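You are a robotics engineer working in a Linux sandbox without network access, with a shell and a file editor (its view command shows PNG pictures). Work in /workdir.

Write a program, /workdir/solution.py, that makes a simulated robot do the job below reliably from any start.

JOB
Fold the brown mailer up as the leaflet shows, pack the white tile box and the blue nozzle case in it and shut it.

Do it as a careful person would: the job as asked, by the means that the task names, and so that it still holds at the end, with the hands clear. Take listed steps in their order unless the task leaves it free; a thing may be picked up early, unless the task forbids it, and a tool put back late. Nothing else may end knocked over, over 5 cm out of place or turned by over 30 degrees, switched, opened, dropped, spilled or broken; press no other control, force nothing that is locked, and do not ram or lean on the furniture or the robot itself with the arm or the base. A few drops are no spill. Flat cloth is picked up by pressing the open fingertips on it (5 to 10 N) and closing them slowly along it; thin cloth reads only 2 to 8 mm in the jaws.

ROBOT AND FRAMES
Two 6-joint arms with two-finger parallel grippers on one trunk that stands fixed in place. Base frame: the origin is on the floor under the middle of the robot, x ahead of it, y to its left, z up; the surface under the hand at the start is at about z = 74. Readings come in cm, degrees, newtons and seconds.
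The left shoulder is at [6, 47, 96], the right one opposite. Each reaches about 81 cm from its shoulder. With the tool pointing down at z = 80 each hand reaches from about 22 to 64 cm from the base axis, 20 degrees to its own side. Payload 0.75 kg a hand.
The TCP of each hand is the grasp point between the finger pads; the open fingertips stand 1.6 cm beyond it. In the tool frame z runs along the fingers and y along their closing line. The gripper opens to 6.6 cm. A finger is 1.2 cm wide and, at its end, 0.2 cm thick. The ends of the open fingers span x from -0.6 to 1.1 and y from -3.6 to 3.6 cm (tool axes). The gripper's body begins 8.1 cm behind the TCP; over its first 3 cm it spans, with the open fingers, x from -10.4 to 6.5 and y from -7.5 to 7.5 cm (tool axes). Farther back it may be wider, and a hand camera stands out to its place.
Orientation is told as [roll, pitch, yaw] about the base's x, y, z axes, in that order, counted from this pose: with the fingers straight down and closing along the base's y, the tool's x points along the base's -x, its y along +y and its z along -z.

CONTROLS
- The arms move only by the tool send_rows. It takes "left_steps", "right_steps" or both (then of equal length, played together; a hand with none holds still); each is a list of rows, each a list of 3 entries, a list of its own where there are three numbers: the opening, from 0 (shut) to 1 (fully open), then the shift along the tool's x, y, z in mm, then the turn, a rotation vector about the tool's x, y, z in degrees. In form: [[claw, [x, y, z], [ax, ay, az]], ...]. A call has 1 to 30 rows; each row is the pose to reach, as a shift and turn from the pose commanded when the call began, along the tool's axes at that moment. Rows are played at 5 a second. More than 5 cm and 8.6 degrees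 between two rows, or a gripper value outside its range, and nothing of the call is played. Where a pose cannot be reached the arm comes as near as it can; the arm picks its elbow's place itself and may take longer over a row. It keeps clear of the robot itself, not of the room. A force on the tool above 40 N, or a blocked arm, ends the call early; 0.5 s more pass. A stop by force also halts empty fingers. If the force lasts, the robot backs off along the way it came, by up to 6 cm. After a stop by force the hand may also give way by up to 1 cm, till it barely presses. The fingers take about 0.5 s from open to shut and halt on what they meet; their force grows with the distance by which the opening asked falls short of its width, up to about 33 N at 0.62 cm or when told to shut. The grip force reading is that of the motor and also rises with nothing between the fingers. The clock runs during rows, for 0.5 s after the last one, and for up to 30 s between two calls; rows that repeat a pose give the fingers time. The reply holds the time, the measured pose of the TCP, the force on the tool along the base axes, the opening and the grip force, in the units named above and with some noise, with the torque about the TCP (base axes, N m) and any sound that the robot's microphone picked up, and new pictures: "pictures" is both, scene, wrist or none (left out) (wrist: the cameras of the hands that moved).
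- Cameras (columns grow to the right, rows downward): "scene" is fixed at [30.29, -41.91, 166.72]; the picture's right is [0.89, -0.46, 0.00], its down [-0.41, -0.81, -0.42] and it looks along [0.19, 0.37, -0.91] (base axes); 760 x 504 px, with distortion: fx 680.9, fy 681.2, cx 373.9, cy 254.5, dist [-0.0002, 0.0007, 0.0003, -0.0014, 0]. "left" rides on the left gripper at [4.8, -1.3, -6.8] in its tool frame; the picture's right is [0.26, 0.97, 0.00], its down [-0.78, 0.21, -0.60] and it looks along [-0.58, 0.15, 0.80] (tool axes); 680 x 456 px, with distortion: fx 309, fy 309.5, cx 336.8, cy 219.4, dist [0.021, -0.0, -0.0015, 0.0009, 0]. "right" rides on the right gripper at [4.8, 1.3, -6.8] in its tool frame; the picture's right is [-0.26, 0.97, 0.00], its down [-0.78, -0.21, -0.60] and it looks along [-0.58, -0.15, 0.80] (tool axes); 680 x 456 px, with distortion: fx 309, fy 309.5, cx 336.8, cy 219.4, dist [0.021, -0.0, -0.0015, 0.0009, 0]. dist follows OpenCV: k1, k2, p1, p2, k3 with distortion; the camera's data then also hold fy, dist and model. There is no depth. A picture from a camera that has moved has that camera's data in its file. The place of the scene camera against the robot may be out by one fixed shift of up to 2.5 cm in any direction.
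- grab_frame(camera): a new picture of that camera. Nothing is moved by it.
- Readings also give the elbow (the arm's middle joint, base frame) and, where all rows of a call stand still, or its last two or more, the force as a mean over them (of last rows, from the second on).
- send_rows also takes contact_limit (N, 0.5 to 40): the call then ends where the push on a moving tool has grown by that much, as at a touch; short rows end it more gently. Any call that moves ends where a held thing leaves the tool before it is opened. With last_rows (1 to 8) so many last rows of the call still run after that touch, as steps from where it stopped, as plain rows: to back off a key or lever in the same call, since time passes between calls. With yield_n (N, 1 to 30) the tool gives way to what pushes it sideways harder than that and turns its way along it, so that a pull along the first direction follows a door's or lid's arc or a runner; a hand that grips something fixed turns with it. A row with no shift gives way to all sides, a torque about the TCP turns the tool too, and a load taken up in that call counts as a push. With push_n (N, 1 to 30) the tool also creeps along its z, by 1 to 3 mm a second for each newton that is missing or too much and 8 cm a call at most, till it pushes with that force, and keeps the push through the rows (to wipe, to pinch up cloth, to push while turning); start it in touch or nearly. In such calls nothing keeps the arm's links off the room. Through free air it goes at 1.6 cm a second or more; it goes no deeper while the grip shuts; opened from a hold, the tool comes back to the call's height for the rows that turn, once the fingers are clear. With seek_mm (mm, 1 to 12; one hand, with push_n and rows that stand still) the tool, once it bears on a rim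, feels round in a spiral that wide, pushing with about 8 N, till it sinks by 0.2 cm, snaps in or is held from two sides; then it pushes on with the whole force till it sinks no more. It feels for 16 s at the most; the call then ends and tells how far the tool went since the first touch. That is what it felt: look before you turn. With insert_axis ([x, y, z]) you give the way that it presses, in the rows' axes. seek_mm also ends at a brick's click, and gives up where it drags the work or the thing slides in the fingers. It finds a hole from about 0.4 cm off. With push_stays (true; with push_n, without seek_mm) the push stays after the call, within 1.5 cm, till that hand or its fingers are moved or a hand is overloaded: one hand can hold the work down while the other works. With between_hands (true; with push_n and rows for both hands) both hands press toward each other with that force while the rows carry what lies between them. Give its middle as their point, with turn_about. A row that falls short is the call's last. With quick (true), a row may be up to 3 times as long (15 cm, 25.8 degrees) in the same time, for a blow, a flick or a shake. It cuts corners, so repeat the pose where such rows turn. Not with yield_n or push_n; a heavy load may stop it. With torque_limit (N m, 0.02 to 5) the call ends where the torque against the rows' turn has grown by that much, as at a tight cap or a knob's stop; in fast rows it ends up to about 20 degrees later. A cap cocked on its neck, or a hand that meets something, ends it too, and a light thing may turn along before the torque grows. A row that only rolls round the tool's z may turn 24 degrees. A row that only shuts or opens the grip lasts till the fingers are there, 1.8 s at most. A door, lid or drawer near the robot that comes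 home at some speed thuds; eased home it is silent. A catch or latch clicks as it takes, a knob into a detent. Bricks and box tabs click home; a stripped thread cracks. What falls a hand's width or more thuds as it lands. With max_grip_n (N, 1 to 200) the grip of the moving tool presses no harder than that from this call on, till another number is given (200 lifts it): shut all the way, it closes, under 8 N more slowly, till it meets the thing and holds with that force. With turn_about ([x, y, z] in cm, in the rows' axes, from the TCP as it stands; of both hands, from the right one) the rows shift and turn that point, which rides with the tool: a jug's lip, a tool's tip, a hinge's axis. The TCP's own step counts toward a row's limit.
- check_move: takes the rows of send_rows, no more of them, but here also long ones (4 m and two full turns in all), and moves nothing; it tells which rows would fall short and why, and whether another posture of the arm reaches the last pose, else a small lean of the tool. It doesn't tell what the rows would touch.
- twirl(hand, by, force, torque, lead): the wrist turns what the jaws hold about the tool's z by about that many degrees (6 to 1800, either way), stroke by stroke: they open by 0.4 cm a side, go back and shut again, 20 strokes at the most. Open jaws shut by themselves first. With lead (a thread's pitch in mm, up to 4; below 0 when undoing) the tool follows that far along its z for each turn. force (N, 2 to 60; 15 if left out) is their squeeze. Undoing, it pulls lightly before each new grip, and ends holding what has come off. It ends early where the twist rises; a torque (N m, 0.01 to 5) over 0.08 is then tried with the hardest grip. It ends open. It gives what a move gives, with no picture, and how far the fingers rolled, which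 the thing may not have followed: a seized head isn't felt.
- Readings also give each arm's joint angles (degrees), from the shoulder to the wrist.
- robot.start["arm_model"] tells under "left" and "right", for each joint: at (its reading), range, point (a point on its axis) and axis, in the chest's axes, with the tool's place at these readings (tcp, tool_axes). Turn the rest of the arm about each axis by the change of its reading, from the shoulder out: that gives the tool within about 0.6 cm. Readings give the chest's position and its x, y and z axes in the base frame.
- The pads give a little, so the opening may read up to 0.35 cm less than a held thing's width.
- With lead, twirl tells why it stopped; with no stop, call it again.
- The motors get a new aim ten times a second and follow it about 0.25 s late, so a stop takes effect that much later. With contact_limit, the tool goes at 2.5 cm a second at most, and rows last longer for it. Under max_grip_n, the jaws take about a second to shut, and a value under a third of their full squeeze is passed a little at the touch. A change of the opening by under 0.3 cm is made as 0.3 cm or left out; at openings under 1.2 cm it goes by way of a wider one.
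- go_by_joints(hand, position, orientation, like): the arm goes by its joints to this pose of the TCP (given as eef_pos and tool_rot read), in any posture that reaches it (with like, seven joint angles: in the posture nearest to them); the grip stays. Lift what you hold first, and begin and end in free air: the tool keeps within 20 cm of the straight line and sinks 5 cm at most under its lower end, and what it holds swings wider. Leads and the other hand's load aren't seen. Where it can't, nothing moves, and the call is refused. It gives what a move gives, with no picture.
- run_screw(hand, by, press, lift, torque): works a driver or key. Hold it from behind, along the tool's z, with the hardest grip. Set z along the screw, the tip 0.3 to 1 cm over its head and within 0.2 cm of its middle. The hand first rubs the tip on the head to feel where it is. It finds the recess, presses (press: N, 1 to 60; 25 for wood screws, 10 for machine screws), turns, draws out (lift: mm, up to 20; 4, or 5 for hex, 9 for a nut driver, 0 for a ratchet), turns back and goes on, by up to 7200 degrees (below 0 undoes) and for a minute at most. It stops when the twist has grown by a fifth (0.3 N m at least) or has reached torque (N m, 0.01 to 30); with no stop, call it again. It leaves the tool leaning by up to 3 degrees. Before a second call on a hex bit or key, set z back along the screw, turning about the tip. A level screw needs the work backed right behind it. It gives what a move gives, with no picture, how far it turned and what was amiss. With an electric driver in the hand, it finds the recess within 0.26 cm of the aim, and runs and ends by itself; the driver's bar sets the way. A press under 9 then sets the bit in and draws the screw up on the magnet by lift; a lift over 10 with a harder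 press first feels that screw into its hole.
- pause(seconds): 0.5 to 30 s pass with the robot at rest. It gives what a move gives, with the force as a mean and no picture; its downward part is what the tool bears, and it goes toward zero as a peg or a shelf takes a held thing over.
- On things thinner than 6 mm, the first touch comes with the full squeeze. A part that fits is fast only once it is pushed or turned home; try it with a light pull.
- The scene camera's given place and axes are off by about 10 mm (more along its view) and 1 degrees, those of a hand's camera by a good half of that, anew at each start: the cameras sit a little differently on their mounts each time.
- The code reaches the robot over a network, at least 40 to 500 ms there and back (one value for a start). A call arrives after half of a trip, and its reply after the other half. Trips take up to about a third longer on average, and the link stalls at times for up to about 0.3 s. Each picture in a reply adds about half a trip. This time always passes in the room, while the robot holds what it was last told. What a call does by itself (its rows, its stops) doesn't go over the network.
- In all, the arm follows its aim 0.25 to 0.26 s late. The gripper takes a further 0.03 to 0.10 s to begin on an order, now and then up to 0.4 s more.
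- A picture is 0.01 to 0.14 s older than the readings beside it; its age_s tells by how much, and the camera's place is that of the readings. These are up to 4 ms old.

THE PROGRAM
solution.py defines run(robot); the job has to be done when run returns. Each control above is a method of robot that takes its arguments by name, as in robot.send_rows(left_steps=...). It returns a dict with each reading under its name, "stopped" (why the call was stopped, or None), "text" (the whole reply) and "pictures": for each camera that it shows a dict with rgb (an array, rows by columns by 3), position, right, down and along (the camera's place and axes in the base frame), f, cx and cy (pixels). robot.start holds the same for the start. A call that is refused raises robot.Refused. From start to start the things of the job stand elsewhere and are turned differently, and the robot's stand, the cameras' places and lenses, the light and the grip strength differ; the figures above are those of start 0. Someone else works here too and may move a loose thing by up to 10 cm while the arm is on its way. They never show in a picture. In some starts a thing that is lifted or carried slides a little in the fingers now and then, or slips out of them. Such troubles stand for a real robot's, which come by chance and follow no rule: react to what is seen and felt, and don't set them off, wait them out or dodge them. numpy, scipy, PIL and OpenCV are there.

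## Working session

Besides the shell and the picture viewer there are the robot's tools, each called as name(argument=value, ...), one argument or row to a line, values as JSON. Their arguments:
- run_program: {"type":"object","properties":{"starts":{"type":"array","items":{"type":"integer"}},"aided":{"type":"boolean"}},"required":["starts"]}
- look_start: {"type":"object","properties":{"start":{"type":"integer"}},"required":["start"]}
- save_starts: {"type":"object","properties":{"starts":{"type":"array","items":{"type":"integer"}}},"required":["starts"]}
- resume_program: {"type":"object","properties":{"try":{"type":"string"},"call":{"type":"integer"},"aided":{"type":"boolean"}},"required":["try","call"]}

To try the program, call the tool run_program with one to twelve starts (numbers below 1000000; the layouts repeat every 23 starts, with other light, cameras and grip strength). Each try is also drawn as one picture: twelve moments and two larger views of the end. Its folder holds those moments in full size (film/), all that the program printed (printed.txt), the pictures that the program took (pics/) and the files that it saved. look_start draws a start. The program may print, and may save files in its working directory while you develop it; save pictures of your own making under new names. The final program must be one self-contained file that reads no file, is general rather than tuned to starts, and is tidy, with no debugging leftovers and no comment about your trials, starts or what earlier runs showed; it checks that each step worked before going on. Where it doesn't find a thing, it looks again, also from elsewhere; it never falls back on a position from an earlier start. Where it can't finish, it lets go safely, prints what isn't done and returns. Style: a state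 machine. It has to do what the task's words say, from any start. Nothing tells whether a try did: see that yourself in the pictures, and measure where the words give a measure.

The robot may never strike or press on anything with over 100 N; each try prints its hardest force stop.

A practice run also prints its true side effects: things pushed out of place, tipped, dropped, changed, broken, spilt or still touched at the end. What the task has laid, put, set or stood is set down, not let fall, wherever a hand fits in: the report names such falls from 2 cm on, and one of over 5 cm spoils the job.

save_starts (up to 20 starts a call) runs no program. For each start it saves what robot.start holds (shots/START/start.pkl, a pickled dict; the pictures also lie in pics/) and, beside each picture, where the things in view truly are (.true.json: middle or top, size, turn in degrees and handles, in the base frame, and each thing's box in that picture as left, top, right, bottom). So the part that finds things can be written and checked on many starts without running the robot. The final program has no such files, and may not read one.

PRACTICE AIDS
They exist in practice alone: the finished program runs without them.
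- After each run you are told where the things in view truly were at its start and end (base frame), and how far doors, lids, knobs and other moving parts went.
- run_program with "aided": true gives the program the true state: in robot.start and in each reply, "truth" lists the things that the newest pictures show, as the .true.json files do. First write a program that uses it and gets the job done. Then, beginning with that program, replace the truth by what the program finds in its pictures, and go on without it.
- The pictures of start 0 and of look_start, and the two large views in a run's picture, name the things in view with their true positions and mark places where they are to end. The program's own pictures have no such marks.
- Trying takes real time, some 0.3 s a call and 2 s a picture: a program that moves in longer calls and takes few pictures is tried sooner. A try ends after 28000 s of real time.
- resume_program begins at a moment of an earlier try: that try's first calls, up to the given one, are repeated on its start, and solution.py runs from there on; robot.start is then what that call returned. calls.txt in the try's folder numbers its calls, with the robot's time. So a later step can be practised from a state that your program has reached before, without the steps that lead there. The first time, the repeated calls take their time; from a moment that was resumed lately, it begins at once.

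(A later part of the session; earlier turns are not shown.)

```bash
cd /workdir; sed -n 331,662p src/f_job.py; cat dev/lab.py
```

```text
            self.pinch(hand, wing_key(hand, 3, 3, 38, 0, x=13.8, y=8.2), 33)
            grip = self.grip_on_wing(hand, 1, 3, 38)
        else:
            grip = self.take_wing(hand, *self.wing_state(hand)[:2], 34)

        def path(back):
            along, across = vec(cos(back), 0, sin(back)), vec(-sin(back), 0, cos(back))
            force = -np.interp(back, (6, 30), (0, 2.5)) * along + np.interp(back, (3, 15, 40, 65), (0, 2, 2.5, 3.8)) * across
            slope = np.interp(back, (0, 25, 45, 70, 135), (0, 24, 34, 36, 42))
            return wing_key(hand, back, slope, np.interp(back, (6, 45, 122), (38, 30, 26)), 0, force, **grip)

        for crease, angle, doubt in (("back", 45, 20), ("lid", -30, 15), (hand + " wing", 17, 5)):
            self.mailer.expect(crease, angle, doubt)
        self.follow(hand, path, [angle for angle in (18, 35, 50, 65, 82, 99, 115, 130) if angle > start + 5])
        rest = wing_key(hand, 72, 30, 25, 0, **grip)
        self.go(self.braced(hand, [wing_key(hand, 100, 38, 25, 0, -2 * EZ, **grip), rest, rest._replace(grip=.4)]), step=1)
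        self.go({hand: [wing_key(hand, 72, 30, 25, .4, x=13.8, y=14)]}, step=2)
        self.lift(other, 8 * EZ)
        self.mailer.expect("back", 64, 12)
        self.mailer.expect("lid", -44, 8)
        self.inspect(*SIDE)
        require(self.mailer["back"] > 45, "it has sprung back")

    def slip_under(self, hand, key, tilt):
        """The holding hand tips the mailer, so that the other can get a finger under its far side."""
        self.go({self.holder: [self.held(), self.held(tilt=tilt)]}, turn=3)
        self.go({hand: [key]})
        self.go({self.holder: [self.held(), self.held(88, press=13)]}, turn=3)

    def follow(self, hand, path, marks):
        """Go along a path from mark to mark, pushing the harder the more the hand trails."""
        push = 0
        for mark in marks:
            key, ahead = path(mark), unit(path(mark + .5).p - path(mark - .5).p)
            for _ in range(3):
                self.go(self.braced(hand, [key._replace(force=key.force + push * ahead)]), step=.6)
                behind = self.lag(hand) @ ahead
                push = np.clip(push + 1.2 * behind, -2, 4)
                if behind < .7:
                    break

    # Ears and side walls

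    def fold_ears(self, hand):
        self.take_wall(OTHER[hand])
        for _ in range(3):
            if self.mailer[hand + " back ear"] < 35:
                self.fold_back_ear(hand)
            if self.mailer[hand + " front ear"] < 55:
                self.fold_front_ear(hand)
            self.inspect(hand)
            if self.mailer[hand + " back ear"] >= 35 and self.mailer[hand + " front ear"] >= 55:
                return
        raise Trouble("an ear still stands out")

    def fold_back_ear(self, hand):
        ear, R, rest = hand + " back ear", aim(hand, 0, 45, -90), self.mailer["back"]
        up = max(rest + 5, 80)

        def key(angle, back, along=3, gap=0, push=0):
            p, n = spot({"back": back, ear: angle}, ear, 7.9, (8 + along) * SIDE[hand], -.1 - gap)
            return pad_key(p - .45 * n, R, 0, push * n)

        first, last = key(-5, rest, gap=.7), key(70, rest, gap=1.5)
        self.travel({hand: [shifted(first, -4 * R[:, 2])]})
        self.go({hand: [first]}, step=1.5)
        self.mailer.expect(ear, 55, 25)
        self.go({hand: [key(20, up, push=1), key(50, up, push=1.2), key(90, up, 2.7, push=1.2), key(130, up - 5, 3.2, push=1.2)]})
        self.go({hand: [key(95, rest, 2.8), last, shifted(last, -3 * R[:, 2])]}, step=1.5)
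        self.mailer.expect("back", rest - 4, 6)

    def fold_front_ear(self, hand):
        ear, R = hand + " front ear", leaning(8, aim(hand, 0, 72, -90))

        def key(angle, gap=0, rise=0):
            p, n = spot({"front": 90, ear: angle}, ear, -8.4, 11 * SIDE[hand], -.1 - gap)
            return pad_key(p - .55 * n + rise * EZ, R)

        self.travel({hand: [key(-5, .8, 4.5)]})
        self.go({hand: [key(-5, .8)]}, step=2)
        self.mailer.expect(ear, 75, 28)
        self.go({hand: [key(angle) for angle in range(10, 171, 20)]})
        self.go({hand: [key(150), key(130), key(130, rise=4.5)]}, step=1.5)

    def fold_side(self, hand):
        """Raise the outer wall, roll the inner wall over the ears and work its tab into the slot."""
        other, s = OTHER[hand], SIDE[hand]
        creases = [f"{hand} {name}" for name in ("outer", "top", "inner")]
        self.take_wall(other)
        outer, top, inner = (self.mailer[crease] for crease in creases)
        stages = [(25, 15, 0, 45, 0, 3.5), (55, 18, 0, 45, 0, 3), (90, 20, 5, 45, 0, 2.5), (90, 20, 5, 45, .85, 2.5),
                  (90, 50, 10, 50, .9, 2.5), (90, 85, 10, 58, .85, 2.8), (90, 90, 40, 68, .7, 3.5), (90, 80, 80, 75, .4, 3.6)]
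        if outer < 15:
            under = [Key(vec(.45, s * y, z), aim(hand, 0, 45, -90), 0) for y, z in ((23, 7), (23, .7), (19.2, .7))]
            self.travel({hand: under[:1]})
            self.go({hand: under[1:2]}, step=2)
            self.slip_under(hand, under[2], 8)
        else:
            rolled = top + inner > 50
            present = (outer, top, inner, 45, .9 * rolled, 2.5)
            self.travel({hand: [shifted(flap_key(hand, *present, gap=1.5), vec(0, 3 * s, 3))]})
            self.go({hand: [flap_key(hand, *present, gap=1.5), flap_key(hand, *present)]}, step=1)
            stages = [(80, 60, inner, 50, .9, 2.5), (90, 85, inner, 58, .85, 2.8)] + stages[6:] if rolled else stages[1:]
        for crease, angle in zip(creases, (50, 45, 40)):
            self.mailer.expect(crease, angle, 20)
        for stage in stages:
            self.go({hand: [flap_key(hand, *stage)], other: [self.held(87 if stage[0] < 90 else 90, press=12)]}, step=.6)
        clicked = self.latch(hand)
        for crease, angle in zip(creases, (90, 85, 95) if clicked else (54, 54, 44)):
            self.mailer.expect(crease, angle, 4 if clicked else 18)
        self.inspect(hand)
        require(self.mailer[creases[0]] > 80 and self.mailer[creases[1]] + self.mailer[creases[2]] > 150, "its tab has not caught")
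        self.seat(hand)
        for crease in creases + [hand + " front ear", hand + " back ear"]:
            self.mailer.expect(crease, 90, .01)

    def latch(self, hand):
        """Squeeze the double wall and rock it, which works the inner wall down. Tells whether the tab clicked."""
        s, clicks = SIDE[hand], self.clicks

        def rock(*stages):
            for elevation, grip in stages:
                key = Key(vec(.45, s * (7.9 if elevation > 85 else 7.6), 2.9), aim(hand, 0, elevation, -90), grip)
                self.go({hand: [key]}, turn=3, dwell=1, max_grip_n=25)

        rock((88, 0))
        for _ in range(4):
            if self.clicks > clicks:
                break
            rock(*((88, .3), (78, .33), (78, 0)) if self.arms[hand].width < 1.15 else ((80, 0), (72, 0)), (84, 0), (93, 0))
        self.go({hand: [Key(vec(.45, s * 8, 2.9), aim(hand, 0, 90, -90), .45)]}, dwell=2)
        self.lift(hand, 6.5 * EZ)
        return self.clicks > clicks

    def seat(self, hand):
        """Press on top of a side wall, so that its tab is right home."""
        top = pad_key(vec(0, 7.85 * SIDE[hand], 6.35), aim(hand, 0, 80, -90))
        self.travel({hand: [shifted(top, 4 * EZ)]})
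        self.go({hand: [shifted(top, .9 * EZ)]}, step=2)
        self.settle(hand)
        self.go({hand: [top, top._replace(force=-12 * EZ)]}, dwell=1)
        self.lift(hand, 5 * EZ)

    def square_back(self, hand):
        """Push the back wall home against the finished side wall, by a wing of the lid."""
        self.take_wall(OTHER[hand])
        back, slope, wing = self.wing_state(hand)
        if back > 82:
            return
        wing += 5
        grip = self.take_wing(hand, back, slope, wing)
        self.go({self.holder: [self.held(press=15)]})
        self.mailer.expect("back", 80, 12)
        for angle, push in ((back + 6, 1), (70, 2), (76, 2.5), (82, 3), (88, 3.5), (92, 4), (92, 6), (92, 8), (92, 11)):
            if angle > back:
                key = wing_key(hand, angle, 20, wing, 0, vec(-push, 0, -.2 * push), **grip)
                self.go(self.braced(hand, [key]), step=.4, dwell=1)
                if push > 4 and self.at(hand)[0] < key.p[0] + .3:
                    break
        rest = wing_key(hand, 88, 45, wing, 0, **grip)
        self.go(self.braced(hand, [wing_key(hand, 90, 20, wing, 0, **grip), rest, rest._replace(grip=.4)]))
        self.go({hand: [wing_key(hand, 88, 45, wing, .4, x=13.8, y=14)]}, step=2)
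        self.mailer.expect("back", 87, 10)
        self.inspect(hand)
        require(self.mailer["back"] > 78, "it has sprung back")

    # Packing

    def lies_inside(self, thing):
        """Whether a thing lies on the base, clear of where the lid's flaps go."""
        place = self.places.get(thing)
        if not place:
            return False
        p, R = self.local(place.p, rot(place.yaw * EZ))
        x, y = np.abs(R[:2, :2]) @ (thing.length / 2, thing.width / 2)
        return -4.15 < p[0] - x and p[0] + x < 4.9 and abs(p[1]) + y < 6.9

    def pack(self, thing, y):
        if self.holder:
            self.leave_wall()
            self.travel({hand: [self.vantage(hand)] for hand in SIDE})
        if not self.places[thing]:
            self.find(thing)
        lies = self.axes.T @ (self.places[thing].p - self.origin)
        if abs(lies[0]) > 4.6 or abs(lies[1]) > 8:
            hand = self.carry_in(thing, y)
        else:
            hand = "left" if y > 0 else "right"
            if not self.lies_inside(thing):
                self.slide(hand, thing, self.axes @ (vec(.4, y, lies[2]) - lies), aim(hand, 0, 80, 180), CARD)
        self.inspect(hand)
        self.places[thing] = self.spot_thing(thing, (hand, "scene"), self.origin, 9, TABLE + CARD) or self.places[thing]
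        require(self.lies_inside(thing), "it does not lie well in the mailer")

    def carry_in(self, thing, y):
        """Bring a thing low over the table to the mailer's side, and over the wall. Gives the hand that did it."""
        hand = self.pick(thing)

        def key(x, y, height):
            return self.from_base(thing_key(hand, Place(self.origin + self.axes @ vec(x, y, 0), self.mailer.yaw), height, 0))

        beside = 22 * SIDE[hand]
        self.go({hand: [shifted(self.key(hand), 2 * EZ), key(0, beside, 2.5)]}, step=1.5)
        self.check_grip(hand, thing)
        self.look(OTHER[hand])
        self.go({hand: [key(0, .8 * beside, 8.5), key(.4, y, 8.5)]}, step=2)
        self.look(OTHER[hand])
        self.set_down(hand, thing, key(.4, y, CARD + GRASP_HEIGHT))
        return hand

    # The lid

    def fold_wing(self, hand):
        self.take_wall(OTHER[hand])
        self.inspect(hand)
        if self.mailer[hand + " wing"] < 45:
            self.bend_wing(hand)
            self.inspect(hand)
            require(self.mailer[hand + " wing"] > 40, "it has sprung back")
        if self.mailer[hand + " wing"] < 82:
            self.flatten_wing(hand)
            self.inspect(hand)
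            require(self.mailer[hand + " wing"] > 78, "it has sprung back")

    def bend_wing(self, hand):
        """Take a wing from the lid's edge and turn it past the right angle."""
        s, (back, slope, wing) = SIDE[hand], self.wing_state(hand)

        def key(slope, wing, grip=0, gap=0):
            Q, t = wing_pose(hand, back, slope - back, wing)
            slant = np.interp(wing, (30, 115), (first_slant, 30))
            R = tool(-Q[:, 0] * cos(slant) - s * Q[:, 1] * sin(slant), s * Q[:, 1])
            return pad_key(Q @ vec(15.8, s * 9.9, CARD / 2) + t - gap * R[:, 2], R, grip)

        for first_slant in (34, 42, 50, 58):
            if self.posture(hand, shifted(key(slope, wing, .5, 4), .7 * EX)) is not None:
                break
        self.travel({hand: [shifted(key(slope, wing, .5, 4), vec(0, 3 * s, 3)), key(slope, wing, .5, 4)]})
        self.go({hand: [key(slope, wing, .5), key(slope, wing, .2)]}, step=1.5)
        self.pinch(hand, key(slope, wing), 33)
        self.mailer.expect(hand + " wing", 58, 15)
        self.go({hand: [key(np.interp(a, (wing, 100), (slope, 68)), a) for a in (30, 50, 70, 90, 105, 120) if a > wing]}, dwell=1)
        self.go({hand: [key(62, 90), key(54, 60), key(54, 60, .3)]})
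        self.go({hand: [key(54, 60, .3, 4.5)]}, step=2)

    def flatten_wing(self, hand):
        """Squeeze a bent wing flat on the lid, so that it springs back no farther than square."""
        s = SIDE[hand]
        Q, t = fold(self.mailer.angles)["lid"]

        def key(y, front, rear):
            p = Q @ vec(15.9, s * y, (front + rear) / 2) + t
            return pad_key(p, tool(-s * Q[:, 1], -Q[:, 0]), (front - rear) / 6.6)

        def swung(angle, rear):
            return key(7.2 + 3.6 * cos(angle), 3.6 * sin(angle) + .3, rear)

        self.travel({hand: [shifted(key(14, 3.4, -1.2), vec(0, 2 * s, 4)), key(14, 3.4, -1.2)]})
        self.go({hand: [key(9.5, 3.4, -1.2)]}, step=1.5, max_grip_n=20)
        self.mailer.expect(hand + " wing", 90, 12)
        self.go({hand: [swung(75, -1.1), swung(95, -1), swung(115, -.5), swung(135, -.1), swung(155, 0)]})
        self.go({hand: [key(3.6, CARD, CARD)]}, dwell=2)
        self.go({hand: [swung(150, -.5), swung(120, -.9), swung(90, -1), key(12, 3.9, -1)]}, step=1.2)
        self.go({hand: [shifted(key(16, 3.9, -1), 4 * EZ)]}, step=3)

    def place_backstop(self, hand, *cameras):
        self.travel({hand: [backstop_key(hand, 3, 9)]})
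        self.look(*cameras)
        self.go({hand: [backstop_key(hand, 1.2)]}, step=2)
        self.go({hand: [backstop_key(hand)]}, dwell=1)

    def fold_tuck(self, hand):
        """Bring the lid half over by the tuck flap and crease the flap there, against the other hand."""
        other = OTHER[hand]
        lid, tuck = self.mailer["back"] + self.mailer["lid"] - 90, self.mailer["tuck"]
        if lid < -15:
            self.take_wall(other)
        self.travel({hand: [tuck_key(hand, lid, tuck, .5, y=12)]})
        self.go({hand: [tuck_key(hand, lid, tuck, .5), tuck_key(hand, lid, tuck, .2)]}, step=1.5)
        self.pinch(hand, tuck_key(hand, lid, tuck), 25)
        self.mailer.expect("tuck", 45, 20)
        if self.holder:
            self.go({hand: [tuck_key(hand, -40, angle) for angle in (20, 40, 60, 85) if angle > tuck]}, dwell=1)
            self.leave_wall()
            self.travel({other: [self.vantage(other)]})
        self.mailer.expect("lid", 0, 20)
        stages = ((-20, 85, 2), (0, 85, 3), (15, 80, 3), (28, 75, 2.5), (36, 75, 2), (42, 85, 2))
        self.go({hand: [tuck_key(hand, a, b, 0, -press * EZ) for a, b, press in stages if a > min(lid, 40)]})
        self.mailer.expect("lid", 47, 5)
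        self.mailer.expect("tuck", 75, 8)
        self.look(other)
        self.place_backstop(other)
        self.go({hand: [tuck_key(hand, 42, 102, 0, vec(2.3, 0, -1.5))], other: [backstop_key(other, push=1.8)]}, dwell=1)
        self.go({hand: [tuck_key(hand, 22, 55), tuck_key(hand, 18, 52, .25)], other: [backstop_key(other)]}, dwell=1)
        self.go({hand: [tuck_key(hand, 16, 52, .25, y=12)]}, step=1.5)
        self.mailer.expect("lid", 11, 10)
        self.mailer.expect("tuck", 52, 10)
        self.inspect(hand)
        require(self.mailer["tuck"] > 35, "it has sprung back")

    def shut(self, hand):
        """Lead the tuck flap in behind the front wall with one finger, then press the lid home with the other."""
        other, s = OTHER[hand], SIDE[hand]
        if norm(self.key(other).p - backstop_key(other).p) > 3:
            self.place_backstop(other, hand)
        lid, tuck = self.mailer["back"] + self.mailer["lid"] - 90, self.mailer["tuck"]
        above = guide_key(hand, lid, tuck, 12, 1, 2.5)
        self.travel({hand: [shifted(above, vec(0, 9 * s, 2)), above]})
        self.go({hand: [guide_key(hand, lid, tuck, 12, 1, .6)]}, step=1.5)
        self.settle(hand)
        self.mailer.expect("lid", 55, 20)
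        self.mailer.expect("tuck", 65, 20)
        for stage in ((22, 54, 12, 1), (31, 58, 12, 1), (38, 63, 12, 1), (43, 70, 12, 1), (46, 78, 13, 1), (48, 88, 15, 1),
                      (49, 98, 17, 1), (50, 108, 20, .9), (52, 113, 21, .8), (56, 113, 21, .8), (60, 111, 21, .8)):
            if sum(stage[:2]) > lid + tuck:
                force = guide_force(*stage[:2])
                self.go({hand: [guide_key(hand, *stage, force=force)], other: [backstop_key(other, push=.8 * force[0])]},
                        step=.4, dwell=1)
        self.go({hand: [lid_key(hand, 61, 18, .8, 3.5)]}, step=.4, dwell=1)
        self.go({hand: [lid_key(hand, 62, 12, 1, 4)], other: [backstop_key(other)]}, step=.3, turn=3, dwell=1)
        self.go({other: [backstop_key(other, 2), backstop_key(other, 4, 6)]}, step=1.5)
        for angle, lean, press in ((66, 0, 4.5), (75, -8, 5), (84, -10, 6), (91, -10, 8), (92, -10, 12)):
            self.go({hand: [lid_key(hand, angle, lean, 1, press)]}, step=.4, turn=4, dwell=1)
        self.lift(hand, 8 * EZ)
        self.mailer.expect("lid", 85, 18)
        self.mailer.expect("tuck", 85, 20)
        self.inspect(*SIDE)
        require(self.mailer["back"] + self.mailer["lid"] > 175 and self.mailer["tuck"] > 75, "it has sprung open")


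def run(robot):
    Job(robot).run()
"""development harness round the program in src/"""
import sys,os,glob,pickle,builtins,copy,types,time,traceback
import numpy as np
np.set_printoptions(precision=2,suppress=True,linewidth=200)
sys.path.insert(0,'/workdir/dev')
for _f in sorted(glob.glob(os.environ.get('SRC','/workdir/src')+'/*.py')): exec(compile(open(_f).read(),_f,'exec'),globals())
_out=None; DRY=False
def print(*a):
    global _out
    if DRY: return builtins.print(*a)
    _out=_out or open('out.txt','w'); builtins.print(*a,file=_out,flush=True)
SHORT={'front':'F','back':'B','lid':'L','tuck':'T'}
for _s in SIDE:
    for _n,_k in(('front ear','FE'),('back ear','BE'),('wing','W'),('outer','O'),('top','P'),('inner','I')): SHORT[f'{_s} {_n}']=_s[0]+_k
TRUE={'front wall':'front','back wall':'back','lid':'lid','tuck flap':'tuck'}
for _s in SIDE:
    for _n,_k in(('front ear','front ear'),('back ear','back ear'),('lid wing','wing'),('outer wall','outer'),('wall top','top'),('inner wall','inner')): TRUE[f'{_s} {_n}']=f'{_s} {_k}'
NAMES={TILES:'white tile box',NOZZLES:'blue nozzle case'}
class Stop(BaseException): pass
def where(depth=2):
    f=sys._getframe(depth); o=[]
    while f and len(o)<2:
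        if f.f_code.co_filename.endswith(('e_bench.py','f_job.py')) and f.f_code.co_name not in('<lambda>','run'): o.append(f'{f.f_code.co_name}:{f.f_lineno}')
        f=f.f_back
    return '<'.join(o)
class LabCameras(Cameras):
    def view(s,camera):
        v=super().view(camera); g=s.rig; v.number=g.pictures; g.pictures+=1; return v
    def sight(s,view):
        ok=super().sight(view); g=s.rig
        g.records.append(dict(kind='sight',n=g.n,ok=ok,views=[meta(view)],blank=s.blanks[-1],truth=g.T.get('brown mailer')))
        if not ok: print(f'   sight {view.camera} pic{view.number} REJECTED')
        return ok
    def calibrate(s):
        m=super().calibrate(); g=s.rig
        print('   calibrated',len(s.sightings),'rms',np.sqrt((s.misses**2).mean(1)).round(1),g.pose_error(m))
        for h,a in g.arms.items(): print('    ',h,a.errors)
        print('     scene',s.scene_errors); return m
def meta(v): return dict(number=v.number,camera=v.camera,position=v.position,axes=v.axes,play=v.play,joints=v.joints)
class LabJob(Job):
    stop_at=None; verbose=True
    def __init__(s,robot):
        s.n=0; s.pictures=0; s.A={}; s.T={}; s.last=dict(robot.start); s.last.pop('pictures',None); s.records=[]; s.fresh=set()
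        super().__init__(robot); s.cameras.__class__=LabCameras; s.note(robot.start)
    def note(s,r):
        for t in r.get('truth',[]):
            s.T[t['name']]=t; n=t['name'].replace('brown mailer ','')
            if 'now' in t: s.A[TRUE.get(n,n)]=t['now']; s.fresh.add(TRUE.get(n,n))
    def call(s,control,**k):
        s.n+=1
        r=super().call(control,**k); s.last.update({k:v for k,v in r.items() if k not in('pictures','truth')})
        if control!='grab_frame': s.fresh=set()
        s.note(r)
        ex=[l for l in r.get('text','').split('\n') if l and not l.startswith(('time','left_','right_','chest','left joints','right joints','stops so far'))]
        if ex and control!='grab_frame': print('  !!',s.n,ex)
        if control=='send_rows' and s.verbose: s.show(where(),*[h for h in SIDE if h+'_steps' in k])
        return r
    def angles_text(s): return ' '.join(f"{SHORT.get(k,k)}={v:.0f}{'' if k in s.fresh else '?'}" for k,v in s.A.items() if abs(v)>1.5 and not(s.mailer and s.mailer.doubt.get(k,1)<.1 and abs(v-s.mailer[k])<6))
    def show(s,tag='',*hands):
        o=f" #{s.n} {s.last.get('time'):.0f}s {tag}"
        for h in hands: o+=f" |{h[0]}{s.at(h).round(1)} d{-s.lag(h).round(1)} F{(s.axes.T@s.last[h+'_contact_force']).round(0).astype(int)} w{s.last[h+'_gripper_width']}"
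        m=s.T.get('brown mailer')
        if m and s.mailer: o+=' |'+s.pose_error(s.mailer)
        print(o,s.angles_text())
    def pose_error(s,m):
        t=s.T.get('brown mailer')
        if not t: return f'at {m.origin[:2]} {m.yaw:.1f}'
        return f"err{(m.origin[:2]-t['centre'][:2]).round(1)} {wrap(m.yaw-t['yaw']-90):.0f}"+(f" tilt{t['tilt']}" if t['tilt'] else '')
    def look(s,*hands,**k):
        known=copy.deepcopy(s.mailer); views=[]; real=s.cameras.view
        def spy(c): views.append(real(c)); return views[-1]
        s.cameras.view=spy; t0=time.process_time()
        try: return super().look(*hands,**k)
        finally:
            del s.cameras.view; m=s.mailer; dt=time.process_time()-t0
            s.records.append(dict(kind='look',n=s.n,state=s.state.name,where=where(),known=known,views=[meta(v) for v in views],k=k,seen=copy.deepcopy(m),A={c:s.A[c] for c in s.fresh},truth=s.T.get('brown mailer'),keys={h:(s.arms[h].tip(s.arms[h].measured),s.arms[h].width) for h in SIDE}))
            o=[]
            for c in CREASES:
                if m.doubt[c]>.1 or abs(s.A.get(c,m[c])-m[c])>6:
                    tr=f'/{s.A[c]:.0f}' if c in s.fresh else ''
                    o.append(f"{SHORT[c]}={m[c]:.0f}{tr}"+('!' if tr and abs(s.A[c]-m[c])>6 else ''))
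            print(f"LOOK #{s.n} p{views[0].number if views else ''} {where()} {''.join(h[0] for h in hands)} {s.pose_error(m)} mis{[round(m.misfit(v)) for v in views]} {' '.join(o)} ({dt:.1f}s)")
    def spot_thing(s,thing,cameras,middle,reach,*a):
        n0=s.pictures; p=super().spot_thing(thing,cameras,middle,reach,*a); t=s.T.get(NAMES[thing])
        print(f"SPOT #{s.n} p{n0}-{s.pictures-1} {where()} {thing.name}",'NONE' if not p else f"{p.p} {p.yaw:.0f}"+(f" err{(p.p[:2]-t['centre'][:2]).round(2)} {wrap(p.yaw-t['yaw'],180):.0f}" if t else ''))
        return p
    def find(s,*things):
        n0=s.pictures
        try: return super().find(*things)
        finally:
            for thing in things:
                p=s.places[thing]; t=s.T.get(NAMES[thing])
                print(f"FIND #{s.n} p{n0}-{s.pictures-1} {thing.name}",'NONE' if not p else f"{p.p} {p.yaw:.0f}"+(f" err{(p.p[:2]-t['centre'][:2]).round(2)} {wrap(p.yaw-t['yaw'],180):.0f}" if t else ''))
    def choose_workplace(s):
        w=super().choose_workplace(); print('   workplace',w.origin); return w
    def steps(s):
        def wrapped(state,f):
            def g():
                s.checkpoint()
                if s.stop_at==state.name: raise Stop()
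                print(f"== {state.name} #{s.n} {s.last.get('time'):.0f}s",s.angles_text())
                try: return f()
                except Trouble as e:
                    print('TROUBLE',e,'at',[f'{x.name}:{x.lineno}' for x in traceback.extract_tb(e.__traceback__) if '/src' in x.filename][-5:]); raise
            return g
        return {k:wrapped(k,f) for k,f in super().steps().items()}
    def checkpoint(s):
        if DRY: return
        keep={k:s.__dict__.pop(k) for k in('robot','records')}
        pickle.dump(s,open(f'ck_{s.n}_{s.state.name}.pkl','wb')); s.__dict__.update(keep)
        pickle.dump(s.records,open('records.pkl','wb'))
def lab_run(robot,resume=None,stop_at=None,cls=None,before=None):
    if resume:
        g=pickle.load(open(glob.glob(f'/workdir/runs/{resume[0]}/ck_{resume[1]}_*.pkl')[0],'rb')); g.robot=robot; g.records=[]; g.pictures=0
        if cls: g.__class__=cls
    else: g=(cls or LabJob)(robot)
    g.stop_at=stop_at
    try:
        if before: before(g)
        g.run()
    except Stop: pass
    finally:
        print(f"== END #{g.n} {g.last.get('time')}s {g.state.name} tries",{k.name:v for k,v in g.attempts.items() if v>1},g.angles_text(),f'cpu {time.process_time():.0f}')
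        g.checkpoint()
def load_view(run,m):
    import json
    f=[x for x in sorted(glob.glob(f'/workdir/runs/{run}/pics/*.png')) if not os.path.basename(x).startswith('000')][m['number']]
    assert m['camera'] in f,(f,m)
    c=json.load(open(f[:-3]+'json')); c['rgb']=cv2.imread(f)[...,::-1].copy()
    v=View(c,m['position'],m['axes'],m['play']); v.camera,v.joints,v.number,v.file,v.rgb=m['camera'],m['joints'],m['number'],f,c['rgb']; return v
```

```bash
cd /workdir; cat dev/sum.sh; bash dev/sum.sh 050 190 | head -150
```

```text
#!/bin/bash
# compact summary of runs: sum.sh [run number]
date +%T; n=${1:-$(ls /workdir/runs | tail -1 | cut -c1-3)}
for d in /workdir/runs/${n}*; do echo "### $(basename $d)"; grep -v '^ #' $d/out.txt | cut -c1-${2:-200}; grep -A14 Traceback $d/printed.txt; done; true
16:50:10
### 050_start0
== SURVEY #0 0s 
   calibrated 11 rms [0.2 0.2 0.4 0.3 0.1 0.3 0.3 0.3 0.4 0.4 0.2] err[-0.5 -0.2] 0
     left [ 0.36 -0.03  0.06 -0.64 -0.28 -2.67  0.5  -0.44 -0.75  0.08 -0.53  0.24 -0.2   0.08  0.12  0.16  0.04 -0.08]
     right [-1.11  0.45 -0.26  2.81  3.5  -1.22  0.11 -0.31  0.31  0.39 -0.39 -0.06  0.42 -0.14  0.17  0.24 -0.04 -0.24]
     scene [-1.5   0.37  0.52  0.39 -0.12 -0.84]
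FIND #29 p14-14 tile box [43.51 11.76 74.  ] 116 err[-0.29 -0.24] -0
FIND #29 p14-14 nozzle case [ 59.61 -37.22  74.  ] 115 err[-0.59 -0.22] -0
   workplace [35.3  0.  74. ]
== CLEAR #29 50s 
SPOT #32 p15-16 pick:253<park:164 tile box [43.51 11.76 74.  ] 116 err[-0.29 -0.24] -0
SPOT #34 p17-17 pick:253<park:164 tile box [43.46 11.78 74.  ] 116 err[-0.34 -0.22] -0
SPOT #39 p18-18 pick:253<park:164 tile box [43.43 11.81 74.  ] 116 err[-0.37 -0.19] -0
  !! 42 ['stopped in row 8 (left hand): the held thing left the tool; the commanded pose is now the measured one']
TROUBLE a move was cut short (stopped in row 8 (left hand): the held thing left the tool; the commanded pose is now the measured one) at ['make_room:158', 'park:173', 'go:280', 'play:304']
Could not make room for the folding: a move was cut short (stopped in row 8 (left hand): the held thing left the tool; the commanded pose is now the measured one).
== CLEAR #46 76s 
== CENTRE #46 76s 
LOOK #47 p19 centre:204  err[-0.5 -0.2] 0 mis[1]  (0.2s)
LOOK #49 p20 centre:210  err[-0.5 -0.2] 0 mis[1]  (0.2s)
LOOK #53 p21 centre:204  err[-0.4 -0.1] -0 mis[0]  (0.1s)
LOOK #55 p22 centre:210  err[-0.4 -0.1] -0 mis[0]  (0.1s)
LOOK #59 p23 centre:204  err[-0.4 -0.1] -0 mis[0]  (0.1s)
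== CALIBRATE #59 102s 
   calibrated 28 rms [0.2 0.2 0.4 0.4 0.2 0.5 0.4 0.4 0.4 0.4 0.3 0.3 0.4 0.3 0.3 0.2 0.3 0.3 0.3 0.3 0.5 0.4 0.6 0.8 0.5 0.2 0.2 0.4] err[-0.4 -0. ] -0
     left [ 0.4  -0.04  0.09 -0.67 -0.27 -2.55  0.55 -0.43 -0.82  0.12 -0.59  0.23 -0.19  0.12  0.03  0.17 -0.03 -0.09]
     right [-0.97  0.65 -0.39  2.8   3.55 -1.13  0.12 -0.31  0.26  0.36 -0.39 -0.05  0.43 -0.17  0.09  0.26 -0.24 -0.21]
     scene [-1.68  0.28  0.42  0.48 -0.25 -0.77]
== FRONT #84 133s 
LOOK #86 p41 raise_front:242  err[-0.4 -0. ] -0 mis[0]  (0.1s)
LOOK #93 p42 raise_front:252 r err[-0.4 -0.1] 0 mis[0, 0] F=-0/0 (0.2s)
  !! 95 ['stopped in row 10 (right hand): the force on the tool passed its limit at 40 N (the readings are from after the stop); the commanded pose is now the measured one']
TROUBLE a move was cut short (stopped in row 10 (right hand): the force on the tool passed its limit at 40 N (the readings are from after the stop); the commanded pose is now the measured on
Could not fold the front wall up: a move was cut short (stopped in row 10 (right hand): the force on the tool passed its limit at 40 N (the readings are from after the stop); the commanded p
LOOK #103 p44 inspect:124<let_go:98 lr err[-0.4 -0. ] 0 mis[0, 1, 1] F=-0 (0.5s)
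== FRONT #103 172s 
LOOK #105 p47 raise_front:242  err[-0.4 -0. ] 0 mis[0] F=0/0 (0.1s)
LOOK #112 p48 raise_front:252 r err[-0.4 -0. ] -1 mis[0, 0] F=-0/0 (0.2s)
LOOK #117 p50 raise_front:252 r err[-0.4 -0. ] -0 mis[0, 0] F=0/0 (0.3s)
LOOK #122 p52 raise_front:252 r err[-0.4  0. ] -0 mis[0, 0] F=1/2 (0.2s)
LOOK #127 p54 raise_front:252 r err[-0.4 -0. ] -0 mis[0, 0] F=6/7 (0.2s)
== BACK #134 243s F=88
LOOK #137 p56 take_wall:177<raise_back:313  err[-0.3 -0. ] -0 mis[0] F=89/88 (0.1s)
LOOK #145 p57 raise_back:324  err[-0.3  0.1] -0 tilt2 mis[0] F=67/68 B=4/2 L=0/1 lW=7/3 (0.1s)
LOOK #164 p58 inspect:124<raise_back:351 lr err[-0.4 -0.1] -0 mis[0, 1, 1] F=68 B=60 L=-44 lW=18/17 (0.5s)
== RIGHT_EARS #164 294s F=68? B=61? L=-44? lW=17
LOOK #166 p61 take_wall:166<fold_ears:375  err[-0.4 -0. ] -0 mis[0] F=67/68 B=60/61 L=-43 lW=19/17 (0.1s)
LOOK #180 p62 inspect:124<fold_ears:381 r err[-0.3  0. ] -0 mis[0, 0] F=89/90 B=52/52 L=-44 lW=17/17 rFE=71/78! rBE=55/61 (0.5s)
== LEFT_EARS #180 329s rFE=78 rBE=61 F=90 B=52 L=-44? lW=17
LOOK #182 p64 take_wall:166<fold_ears:375  err[-0.3 -0. ] -0 mis[0] F=89/90 B=52/52 L=-44 lW=18 rFE=71/78! rBE=55/61 (0.1s)
LOOK #198 p65 inspect:124<fold_ears:381 l err[-0.3 -0. ] -1 mis[0, 0] F=91/90 B=52/52 L=-44/-44 lFE=73/84! lBE=61/60 lW=19/17 rFE=71/78! rBE=63/60 (0.5s)
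== LEFT_SIDE #198 367s rFE=78 rBE=60 lFE=84 F=90 B=52 L=-44 lBE=60 lW=17
  !! 221 ['heard: click']
LOOK #227 p67 inspect:124<fold_side:441 l err[-0.3 -0. ] -0 mis[2, 0] F=91/90 B=54/53 L=-45 lFE=73/89! lBE=62/89! lW=19 lO=90/90 lP=85/82 lI=95/98 rFE=71/78! rBE=65/60 (0.2s)
== SQUARE #234 429s rFE=78 rBE=60 F=90 B=53 lP=84 L=-44? lW=17
LOOK #250 p69 inspect:124<square_back:494 l err[-0.2 -0.1] -1 mis[0, 65] F=97/90! B=77/88! L=-36 lW=21/17 lP=90/77! lI=90/102! rFE=71/78! rBE=65/60 (1.2s)
TROUBLE it has sprung back at ['<lambda>:60', 'square_back:495', 'require:25']
Could not set the back wall upright: it has sprung back.
LOOK #258 p71 inspect:124<let_go:98 lr err[-0.3 -0. ] 0 mis[0, 0, 15] F=91 B=88 L=-41/-40 lW=16/17 lP=90/77! lI=90 rFE=79/72! rBE=66/60 (2.2s)
== SQUARE #258 467s rFE=72 rBE=60 F=90? B=88? lI=102? lP=77 L=-40 lW=17
LOOK #260 p74 take_wall:166<square_back:476  err[-0.3 -0. ] 0 mis[0] F=91/90 B=88/88 L=-40/-40 lW=17/17 lP=90/77! lI=90 rFE=79/72! rBE=66/60 (0.1s)
LOOK #266 p75 take_wall:177<square_back:476  err[-0.2 -0. ] -0 mis[0] F=91/91 B=88/88 L=-41 lW=18/17 lP=90/77! lI=90/102! rFE=79/35! rBE=66/60 (0.1s)
== RIGHT_SIDE #266 484s rFE=35 rBE=60 F=91 B=88 lI=102 lP=77 L=-40? lW=17
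LOOK #268 p76 take_wall:166<fold_side:419  err[-0.3 -0.1] -0 mis[0] F=91/91 B=88/88 L=-41 lW=18/17 lP=90/77! lI=90/102! rFE=79/36! rBE=66/60 (0.1s)
  !! 277 ['stopped in row 3 (right hand): the force on the tool passed its limit at 50 N (the readings are from after the stop); the commanded pose is now the measured one']
TROUBLE a move was cut short (stopped in row 3 (right hand): the force on the tool passed its limit at 50 N (the readings are from after the stop); the commanded pose is now the measured one
Could not fold and lock the right side wall: a move was cut short (stopped in row 3 (right hand): the force on the tool passed its limit at 50 N (the readings are from after the stop); the c
LOOK #285 p77 inspect:124<let_go:98 lr err[-0.3 -0.1] -1 mis[0, 14, 22] F=90 B=89 L=-43/-42 lW=16/17 lP=90/77! lI=90/102! rFE=72/57! rBE=68/60! (2.1s)
== RIGHT_SIDE #285 519s rFE=57 rBE=60 F=90? B=88? lI=102 lP=77 L=-42 lW=17
LOOK #287 p80 take_wall:166<fold_side:419  err[-0.3 -0. ] -1 mis[0] F=90/90 B=88/88 L=-43/-42 lW=16/17 lP=90/77! lI=90/102! rFE=72/57! rBE=68/60! (0.1s)
  !! 308 ['stopped in row 3 (right hand): the held thing left the tool; the commanded pose is now the measured one']
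TROUBLE a move was cut short (stopped in row 3 (right hand): the held thing left the tool; the commanded pose is now the measured one) at ['fold_side:438', 'latch:460', 'rock:454', 'go:280',
Could not fold and lock the right side wall: a move was cut short (stopped in row 3 (right hand): the held thing left the tool; the commanded pose is now the measured one).
LOOK #316 p81 inspect:124<let_go:98 lr err[-0.3 -0. ] -0 mis[0, 14, 24] F=90 B=88 L=-43/-42 lW=16/17 lP=90/77! lI=90/102! rFE=73/66! rBE=68/61! rO=2 rP=20 rI=11/-1! (3.4s)
== RIGHT_SIDE #316 579s rP=32? rFE=66 rBE=61 F=89? B=88? lI=102 lP=77 L=-42 lW=17
LOOK #318 p84 take_wall:166<fold_side:419  err[-0.4 -0. ] -0 mis[0] F=90/89 B=87/88 L=-42/-42 lW=16/17 lP=90/77! lI=90/102! rFE=73/66! rBE=68/61! rO=1 rP=20 rI=11 (0.1s)
LOOK #360 p85 inspect:124<fold_side:441 r err[-0.3 -0.1] 0 mis[0, 25] F=90/90 B=88/88 L=-42/-42 lW=17/17 lP=90/77! lI=90/102! rFE=74/67! rBE=68/61! rO=3 rP=20 rI=13 (2.5s)
TROUBLE its tab has not caught at ['<lambda>:61', 'fold_side:442', 'require:25']
Could not fold and lock the right side wall: its tab has not caught.
LOOK #368 p87 inspect:124<let_go:98 lr err[-0.3 -0. ] -0 mis[0, 15, 27] F=90 B=88 L=-43/-42 lW=17/17 lP=90/78! lI=90/101! rFE=74/67! rBE=67/61! rO=1 rP=22 rI=11/-0! (5.1s)
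== RIGHT_SIDE #368 673s rP=34? rFE=67 rBE=61 F=90? B=88? lI=101 lP=78 L=-42 lW=17
LOOK #370 p90 take_wall:166<fold_side:419  err[-0.4 -0. ] -0 mis[0] F=90/90 B=88/88 L=-42/-42 lW=16/17 lP=90/78! lI=90/101! rFE=73/67! rBE=67/61! rO=1 rP=22 rI=11 (0.1s)
LOOK #376 p91 take_wall:177<fold_side:419  err[-0.4 -0.1] 0 mis[0] F=90/91 B=87/88 L=-42/-43 lW=17/17 lP=90/79! lI=90/100! rFE=73/67! rBE=67/61! rO=1 rP=22 rI=11 (0.1s)
  !! 405 ['stopped in row 4 (right hand): the held thing left the tool; the commanded pose is now the measured one']
TROUBLE a move was cut short (stopped in row 4 (right hand): the held thing left the tool; the commanded pose is now the measured one) at ['fold_side:438', 'latch:460', 'rock:454', 'go:280',
Could not fold and lock the right side wall: a move was cut short (stopped in row 4 (right hand): the held thing left the tool; the commanded pose is now the measured one).
LOOK #413 p92 inspect:124<let_go:98 lr err[-0.3 -0. ] -0 mis[0, 14, 23] F=91 B=88 L=-44/-43 lW=16/17 lP=90/79! lI=90/100! rFE=78/75 rBE=67/61! rO=2 rP=22 rI=12/-0! (4.0s)
== RIGHT_SIDE #413 755s rP=34? rFE=75 rBE=61 F=90? B=88? lI=100 lP=79 L=-43 lW=17
LOOK #415 p95 take_wall:166<fold_side:419  err[-0.3 -0. ] 0 mis[0] F=92/90 B=88/88 L=-43/-43 lW=17/17 lP=90/79! lI=90/100! rFE=78/75 rBE=67/61! rO=2 rP=22 rI=11 (0.1s)
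LOOK #421 p96 take_wall:177<fold_side:419  err[-0.4  0. ] -0 mis[0] F=90/90 B=88/88 L=-43/-43 lW=16/17 lP=90/79! lI=90/100! rFE=78/75 rBE=67/61! rO=2 rP=21 rI=11 (0.1s)
LOOK #460 p97 inspect:124<fold_side:441 r err[-0.4 -0. ] -1 mis[0, 24] F=90/90 B=87/88 L=-43/-43 lW=17/17 lP=90/79! lI=90/100! rFE=78/75 rBE=67/60! rO=3 rP=23 rI=12 (2.5s)
TROUBLE its tab has not caught at ['<lambda>:61', 'fold_side:442', 'require:25']
Could not fold and lock the right side wall: its tab has not caught.
LOOK #468 p99 inspect:124<let_go:98 lr err[-0.3 -0.1] -0 mis[0, 33, 25] F=90 B=88 L=-44/-44 lW=17/17 lP=90/80! lI=90/100! rFE=82/75! rBE=66/60! rO=1 rP=23 rI=11/-0! (4.9s)
Not done: fold and lock the right side wall; pack the tile box; pack the nozzle case; bend the lid's right wing; bend the lid's left wing; bend the tuck flap; shut the lid.
== END #469 861.5s RIGHT_SIDE tries {'CLEAR': 2, 'FRONT': 2, 'SQUARE': 2, 'RIGHT_SIDE': 5} rP=34 rFE=75 rBE=60 F=90? B=88? lI=100 lP=80 L=-44? lW=17 cpu 54
### 050_start11
== SURVEY #0 0s 
   calibrated 13 rms [0.1 0.4 0.1 0.2 0.2 0.5 0.2 0.3 0.4 0.2 0.1 0.6 0.3] err[-0.2  0.1] -0
     left [ 0.88  0.23 -0.1  -3.55  0.2   1.87 -0.67  0.47  0.31  0.41 -0.1  -0.18 -0.12 -0.29 -0.22  0.11 -0.13 -0.19]
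     right [-0.24 -0.18  0.05  0.13  1.71  1.84  0.66 -0.43 -0.75  0.08  0.3   0.21  0.22  0.17  0.13  0.01  0.32 -0.05]
     scene [-0.65  0.8  -1.17  0.15  0.46 -0.66]
FIND #33 p16-16 tile box [40.4  28.82 74.  ] 114 err[-0.1   0.02] -0
FIND #33 p16-16 nozzle case [ 41.88 -23.91  74.  ] 59 err[-0.32  0.09] -0
   workplace [35.3  0.  74. ]
== CLEAR #33 61s 
SPOT #36 p17-18 pick:253<park:164 tile box [40.43 28.75 74.  ] 113 err[-0.07 -0.05] -1
SPOT #38 p19-19 pick:253<park:164 tile box [40.26 28.79 74.  ] 114 err[-0.24 -0.01] -0
SPOT #43 p20-20 pick:253<park:164 tile box [40.18 28.84 74.  ] 114 err[-0.32  0.04] -0
SPOT #47 p21-21 set_down:287<park:174 tile box [52.17 34.   76.56] 155 err[-0.23  0.1 ] -1
SPOT #57 p22-23 set_down:298<park:174 tile box [51.7  33.9  74.08] 155 err[-0.1 -0. ] 0
FIND #59 p24-24 tile box [51.73 33.94 74.  ] 155 err[-0.07  0.04] 0
FIND #59 p24-24 nozzle case [ 41.88 -23.91  74.  ] 58 err[-0.32  0.09] -1
SPOT #61 p25-25 pick:253<park:164 nozzle case [ 41.86 -23.96  74.  ] 59 err[-0.34  0.04] -0
SPOT #63 p26-26 pick:253<park:164 nozzle case [ 41.85 -23.95  74.  ] 58 err[-0.35  0.05] -1
SPOT #66 p27-27 pick:253<park:164 nozzle case [ 41.88 -23.94  74.  ] 58 err[-0.32  0.06] -1
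SPOT #70 p28-28 set_down:287<park:174 nozzle case [ 52.03 -33.79  76.56] 24 err[-0.37  0.01] -1
SPOT #79 p29-29 set_down:298<park:174 nozzle case [ 51.77 -33.99  74.08] 25 err[-0.43  0.01] -0
FIND #81 p30-30 tile box [51.72 33.93 74.  ] 155 err[-0.08  0.03] 0
FIND #81 p30-30 nozzle case [ 51.79 -33.9   74.  ] 24 err[-0.41  0.1 ] -1
== CENTRE #81 134s 
LOOK #82 p31 centre:204  err[-0.2  0.1] -0 mis[0]  (0.1s)
LOOK #84 p32 centre:210  err[-0.2  0.1] 0 mis[0]  (0.1s)
LOOK #88 p33 centre:204  err[-0.3  0. ] 0 mis[1]  (0.1s)
== CALIBRATE #88 150s 
   calibrated 30 rms [0.4 0.3 0.3 0.3 0.3 0.6 0.3 0.3 0.4 0.3 0.1 0.6 0.3 0.3 0.4 0.7 0.4 0.2 0.3 0.2 0.3 0.3 0.4 0.4 0.5 0.4 0.4 0.5 0.4 0.3] err[-0.3 -0.1] 0
     left [ 1.01  0.48 -0.32 -3.58  0.15  2.04 -0.69  0.49  0.4   0.46 -0.07 -0.19 -0.13 -0.18 -0.08  0.08 -0.15 -0.22]
     right [-0.21 -0.02 -0.17  0.09  1.77  1.86  0.66 -0.44 -0.79  0.04  0.3   0.22  0.21  0.02  0.12  0.02  0.34 -0.04]
     scene [-0.56  1.07 -0.97 -0.07  0.53 -0.66]
== FRONT #113 186s 
LOOK #115 p51 raise_front:242  err[-0.3 -0.1] 0 mis[0]  (0.1s)
LOOK #122 p52 raise_front:252 r err[-0.3  0. ] -0 mis[0, 0] F=8/9 (0.3s)
  !! 124 ['stopped in row 20 (left hand): the force on the tool passed its limit at 40 N (the readings are from after the stop); the commanded pose is now the measured one']
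TROUBLE a move was cut short (stopped in row 20 (left hand): the force on the tool passed its limit at 40 N (the readings are from after the stop); the commanded pose is now the measured one
Could not fold the front wall up: a move was cut short (stopped in row 20 (left hand): the force on the tool passed its limit at 40 N (the readings are from after the stop); the commanded po
LOOK #132 p54 inspect:124<let_go:98 lr err[-0.3  0. ] 0 mis[0, 1, 1] F=11 (0.5s)
== FRONT #132 231s F=11?
LOOK #134 p57 raise_front:242  err[-0.3  0.1] 0 mis[0] F=9/11 (0.1s)
== BACK #143 263s F=88
LOOK #151 p58 raise_back:324  err[-0.2 -0. ] -0 tilt3 mis[0] F=65/68 B=6/2 L=1/1 lW=7/3 (0.1s)
LOOK #170 p59 inspect:124<raise_back:351 lr err[-0.2 -0. ] 0 mis[0, 50, 17] F=68 B=62 L=-43 lW=18/17 (1.3s)
== RIGHT_EARS #170 315s lW=17 B=62? F=68? L=-44?
LOOK #172 p62 take_wall:166<fold_ears:375  err[-0.2 -0. ] 0 mis[0] F=68/68 B=62/62 L=-41 lW=18/17 (0.1s)
LOOK #186 p63 inspect:124<fold_ears:381 r err[-0.2 -0. ] 0 mis[0, 24] F=89/89 B=54/54 L=-44/-44 lW=18/17 rFE=75/77 rBE=59/58 (1.2s)
== LEFT_EARS #186 352s rBE=58 rFE=77 lW=17 B=54 F=89 L=-44
LOOK #188 p65 take_wall:166<fold_ears:375  err[-0.2 -0.1] 0 mis[0] F=89/89 B=55/54 L=-42 lW=18 rFE=75/77 rBE=59/58 (0.1s)
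LOOK #204 p66 inspect:124<fold_ears:381 l err[-0.3  0. ] -1 mis[0, 61] F=90/90 B=54/54 L=-44/-44 lFE=85/82 lBE=63/61 lW=18/17 rFE=75/77 rBE=59/58 (1.5s)
== LEFT_SIDE #204 395s rBE=58 lBE=61 rFE=77 lW=17 B=54 lFE=82 F=90 L=-44
  !! 222 ['heard: click']
```

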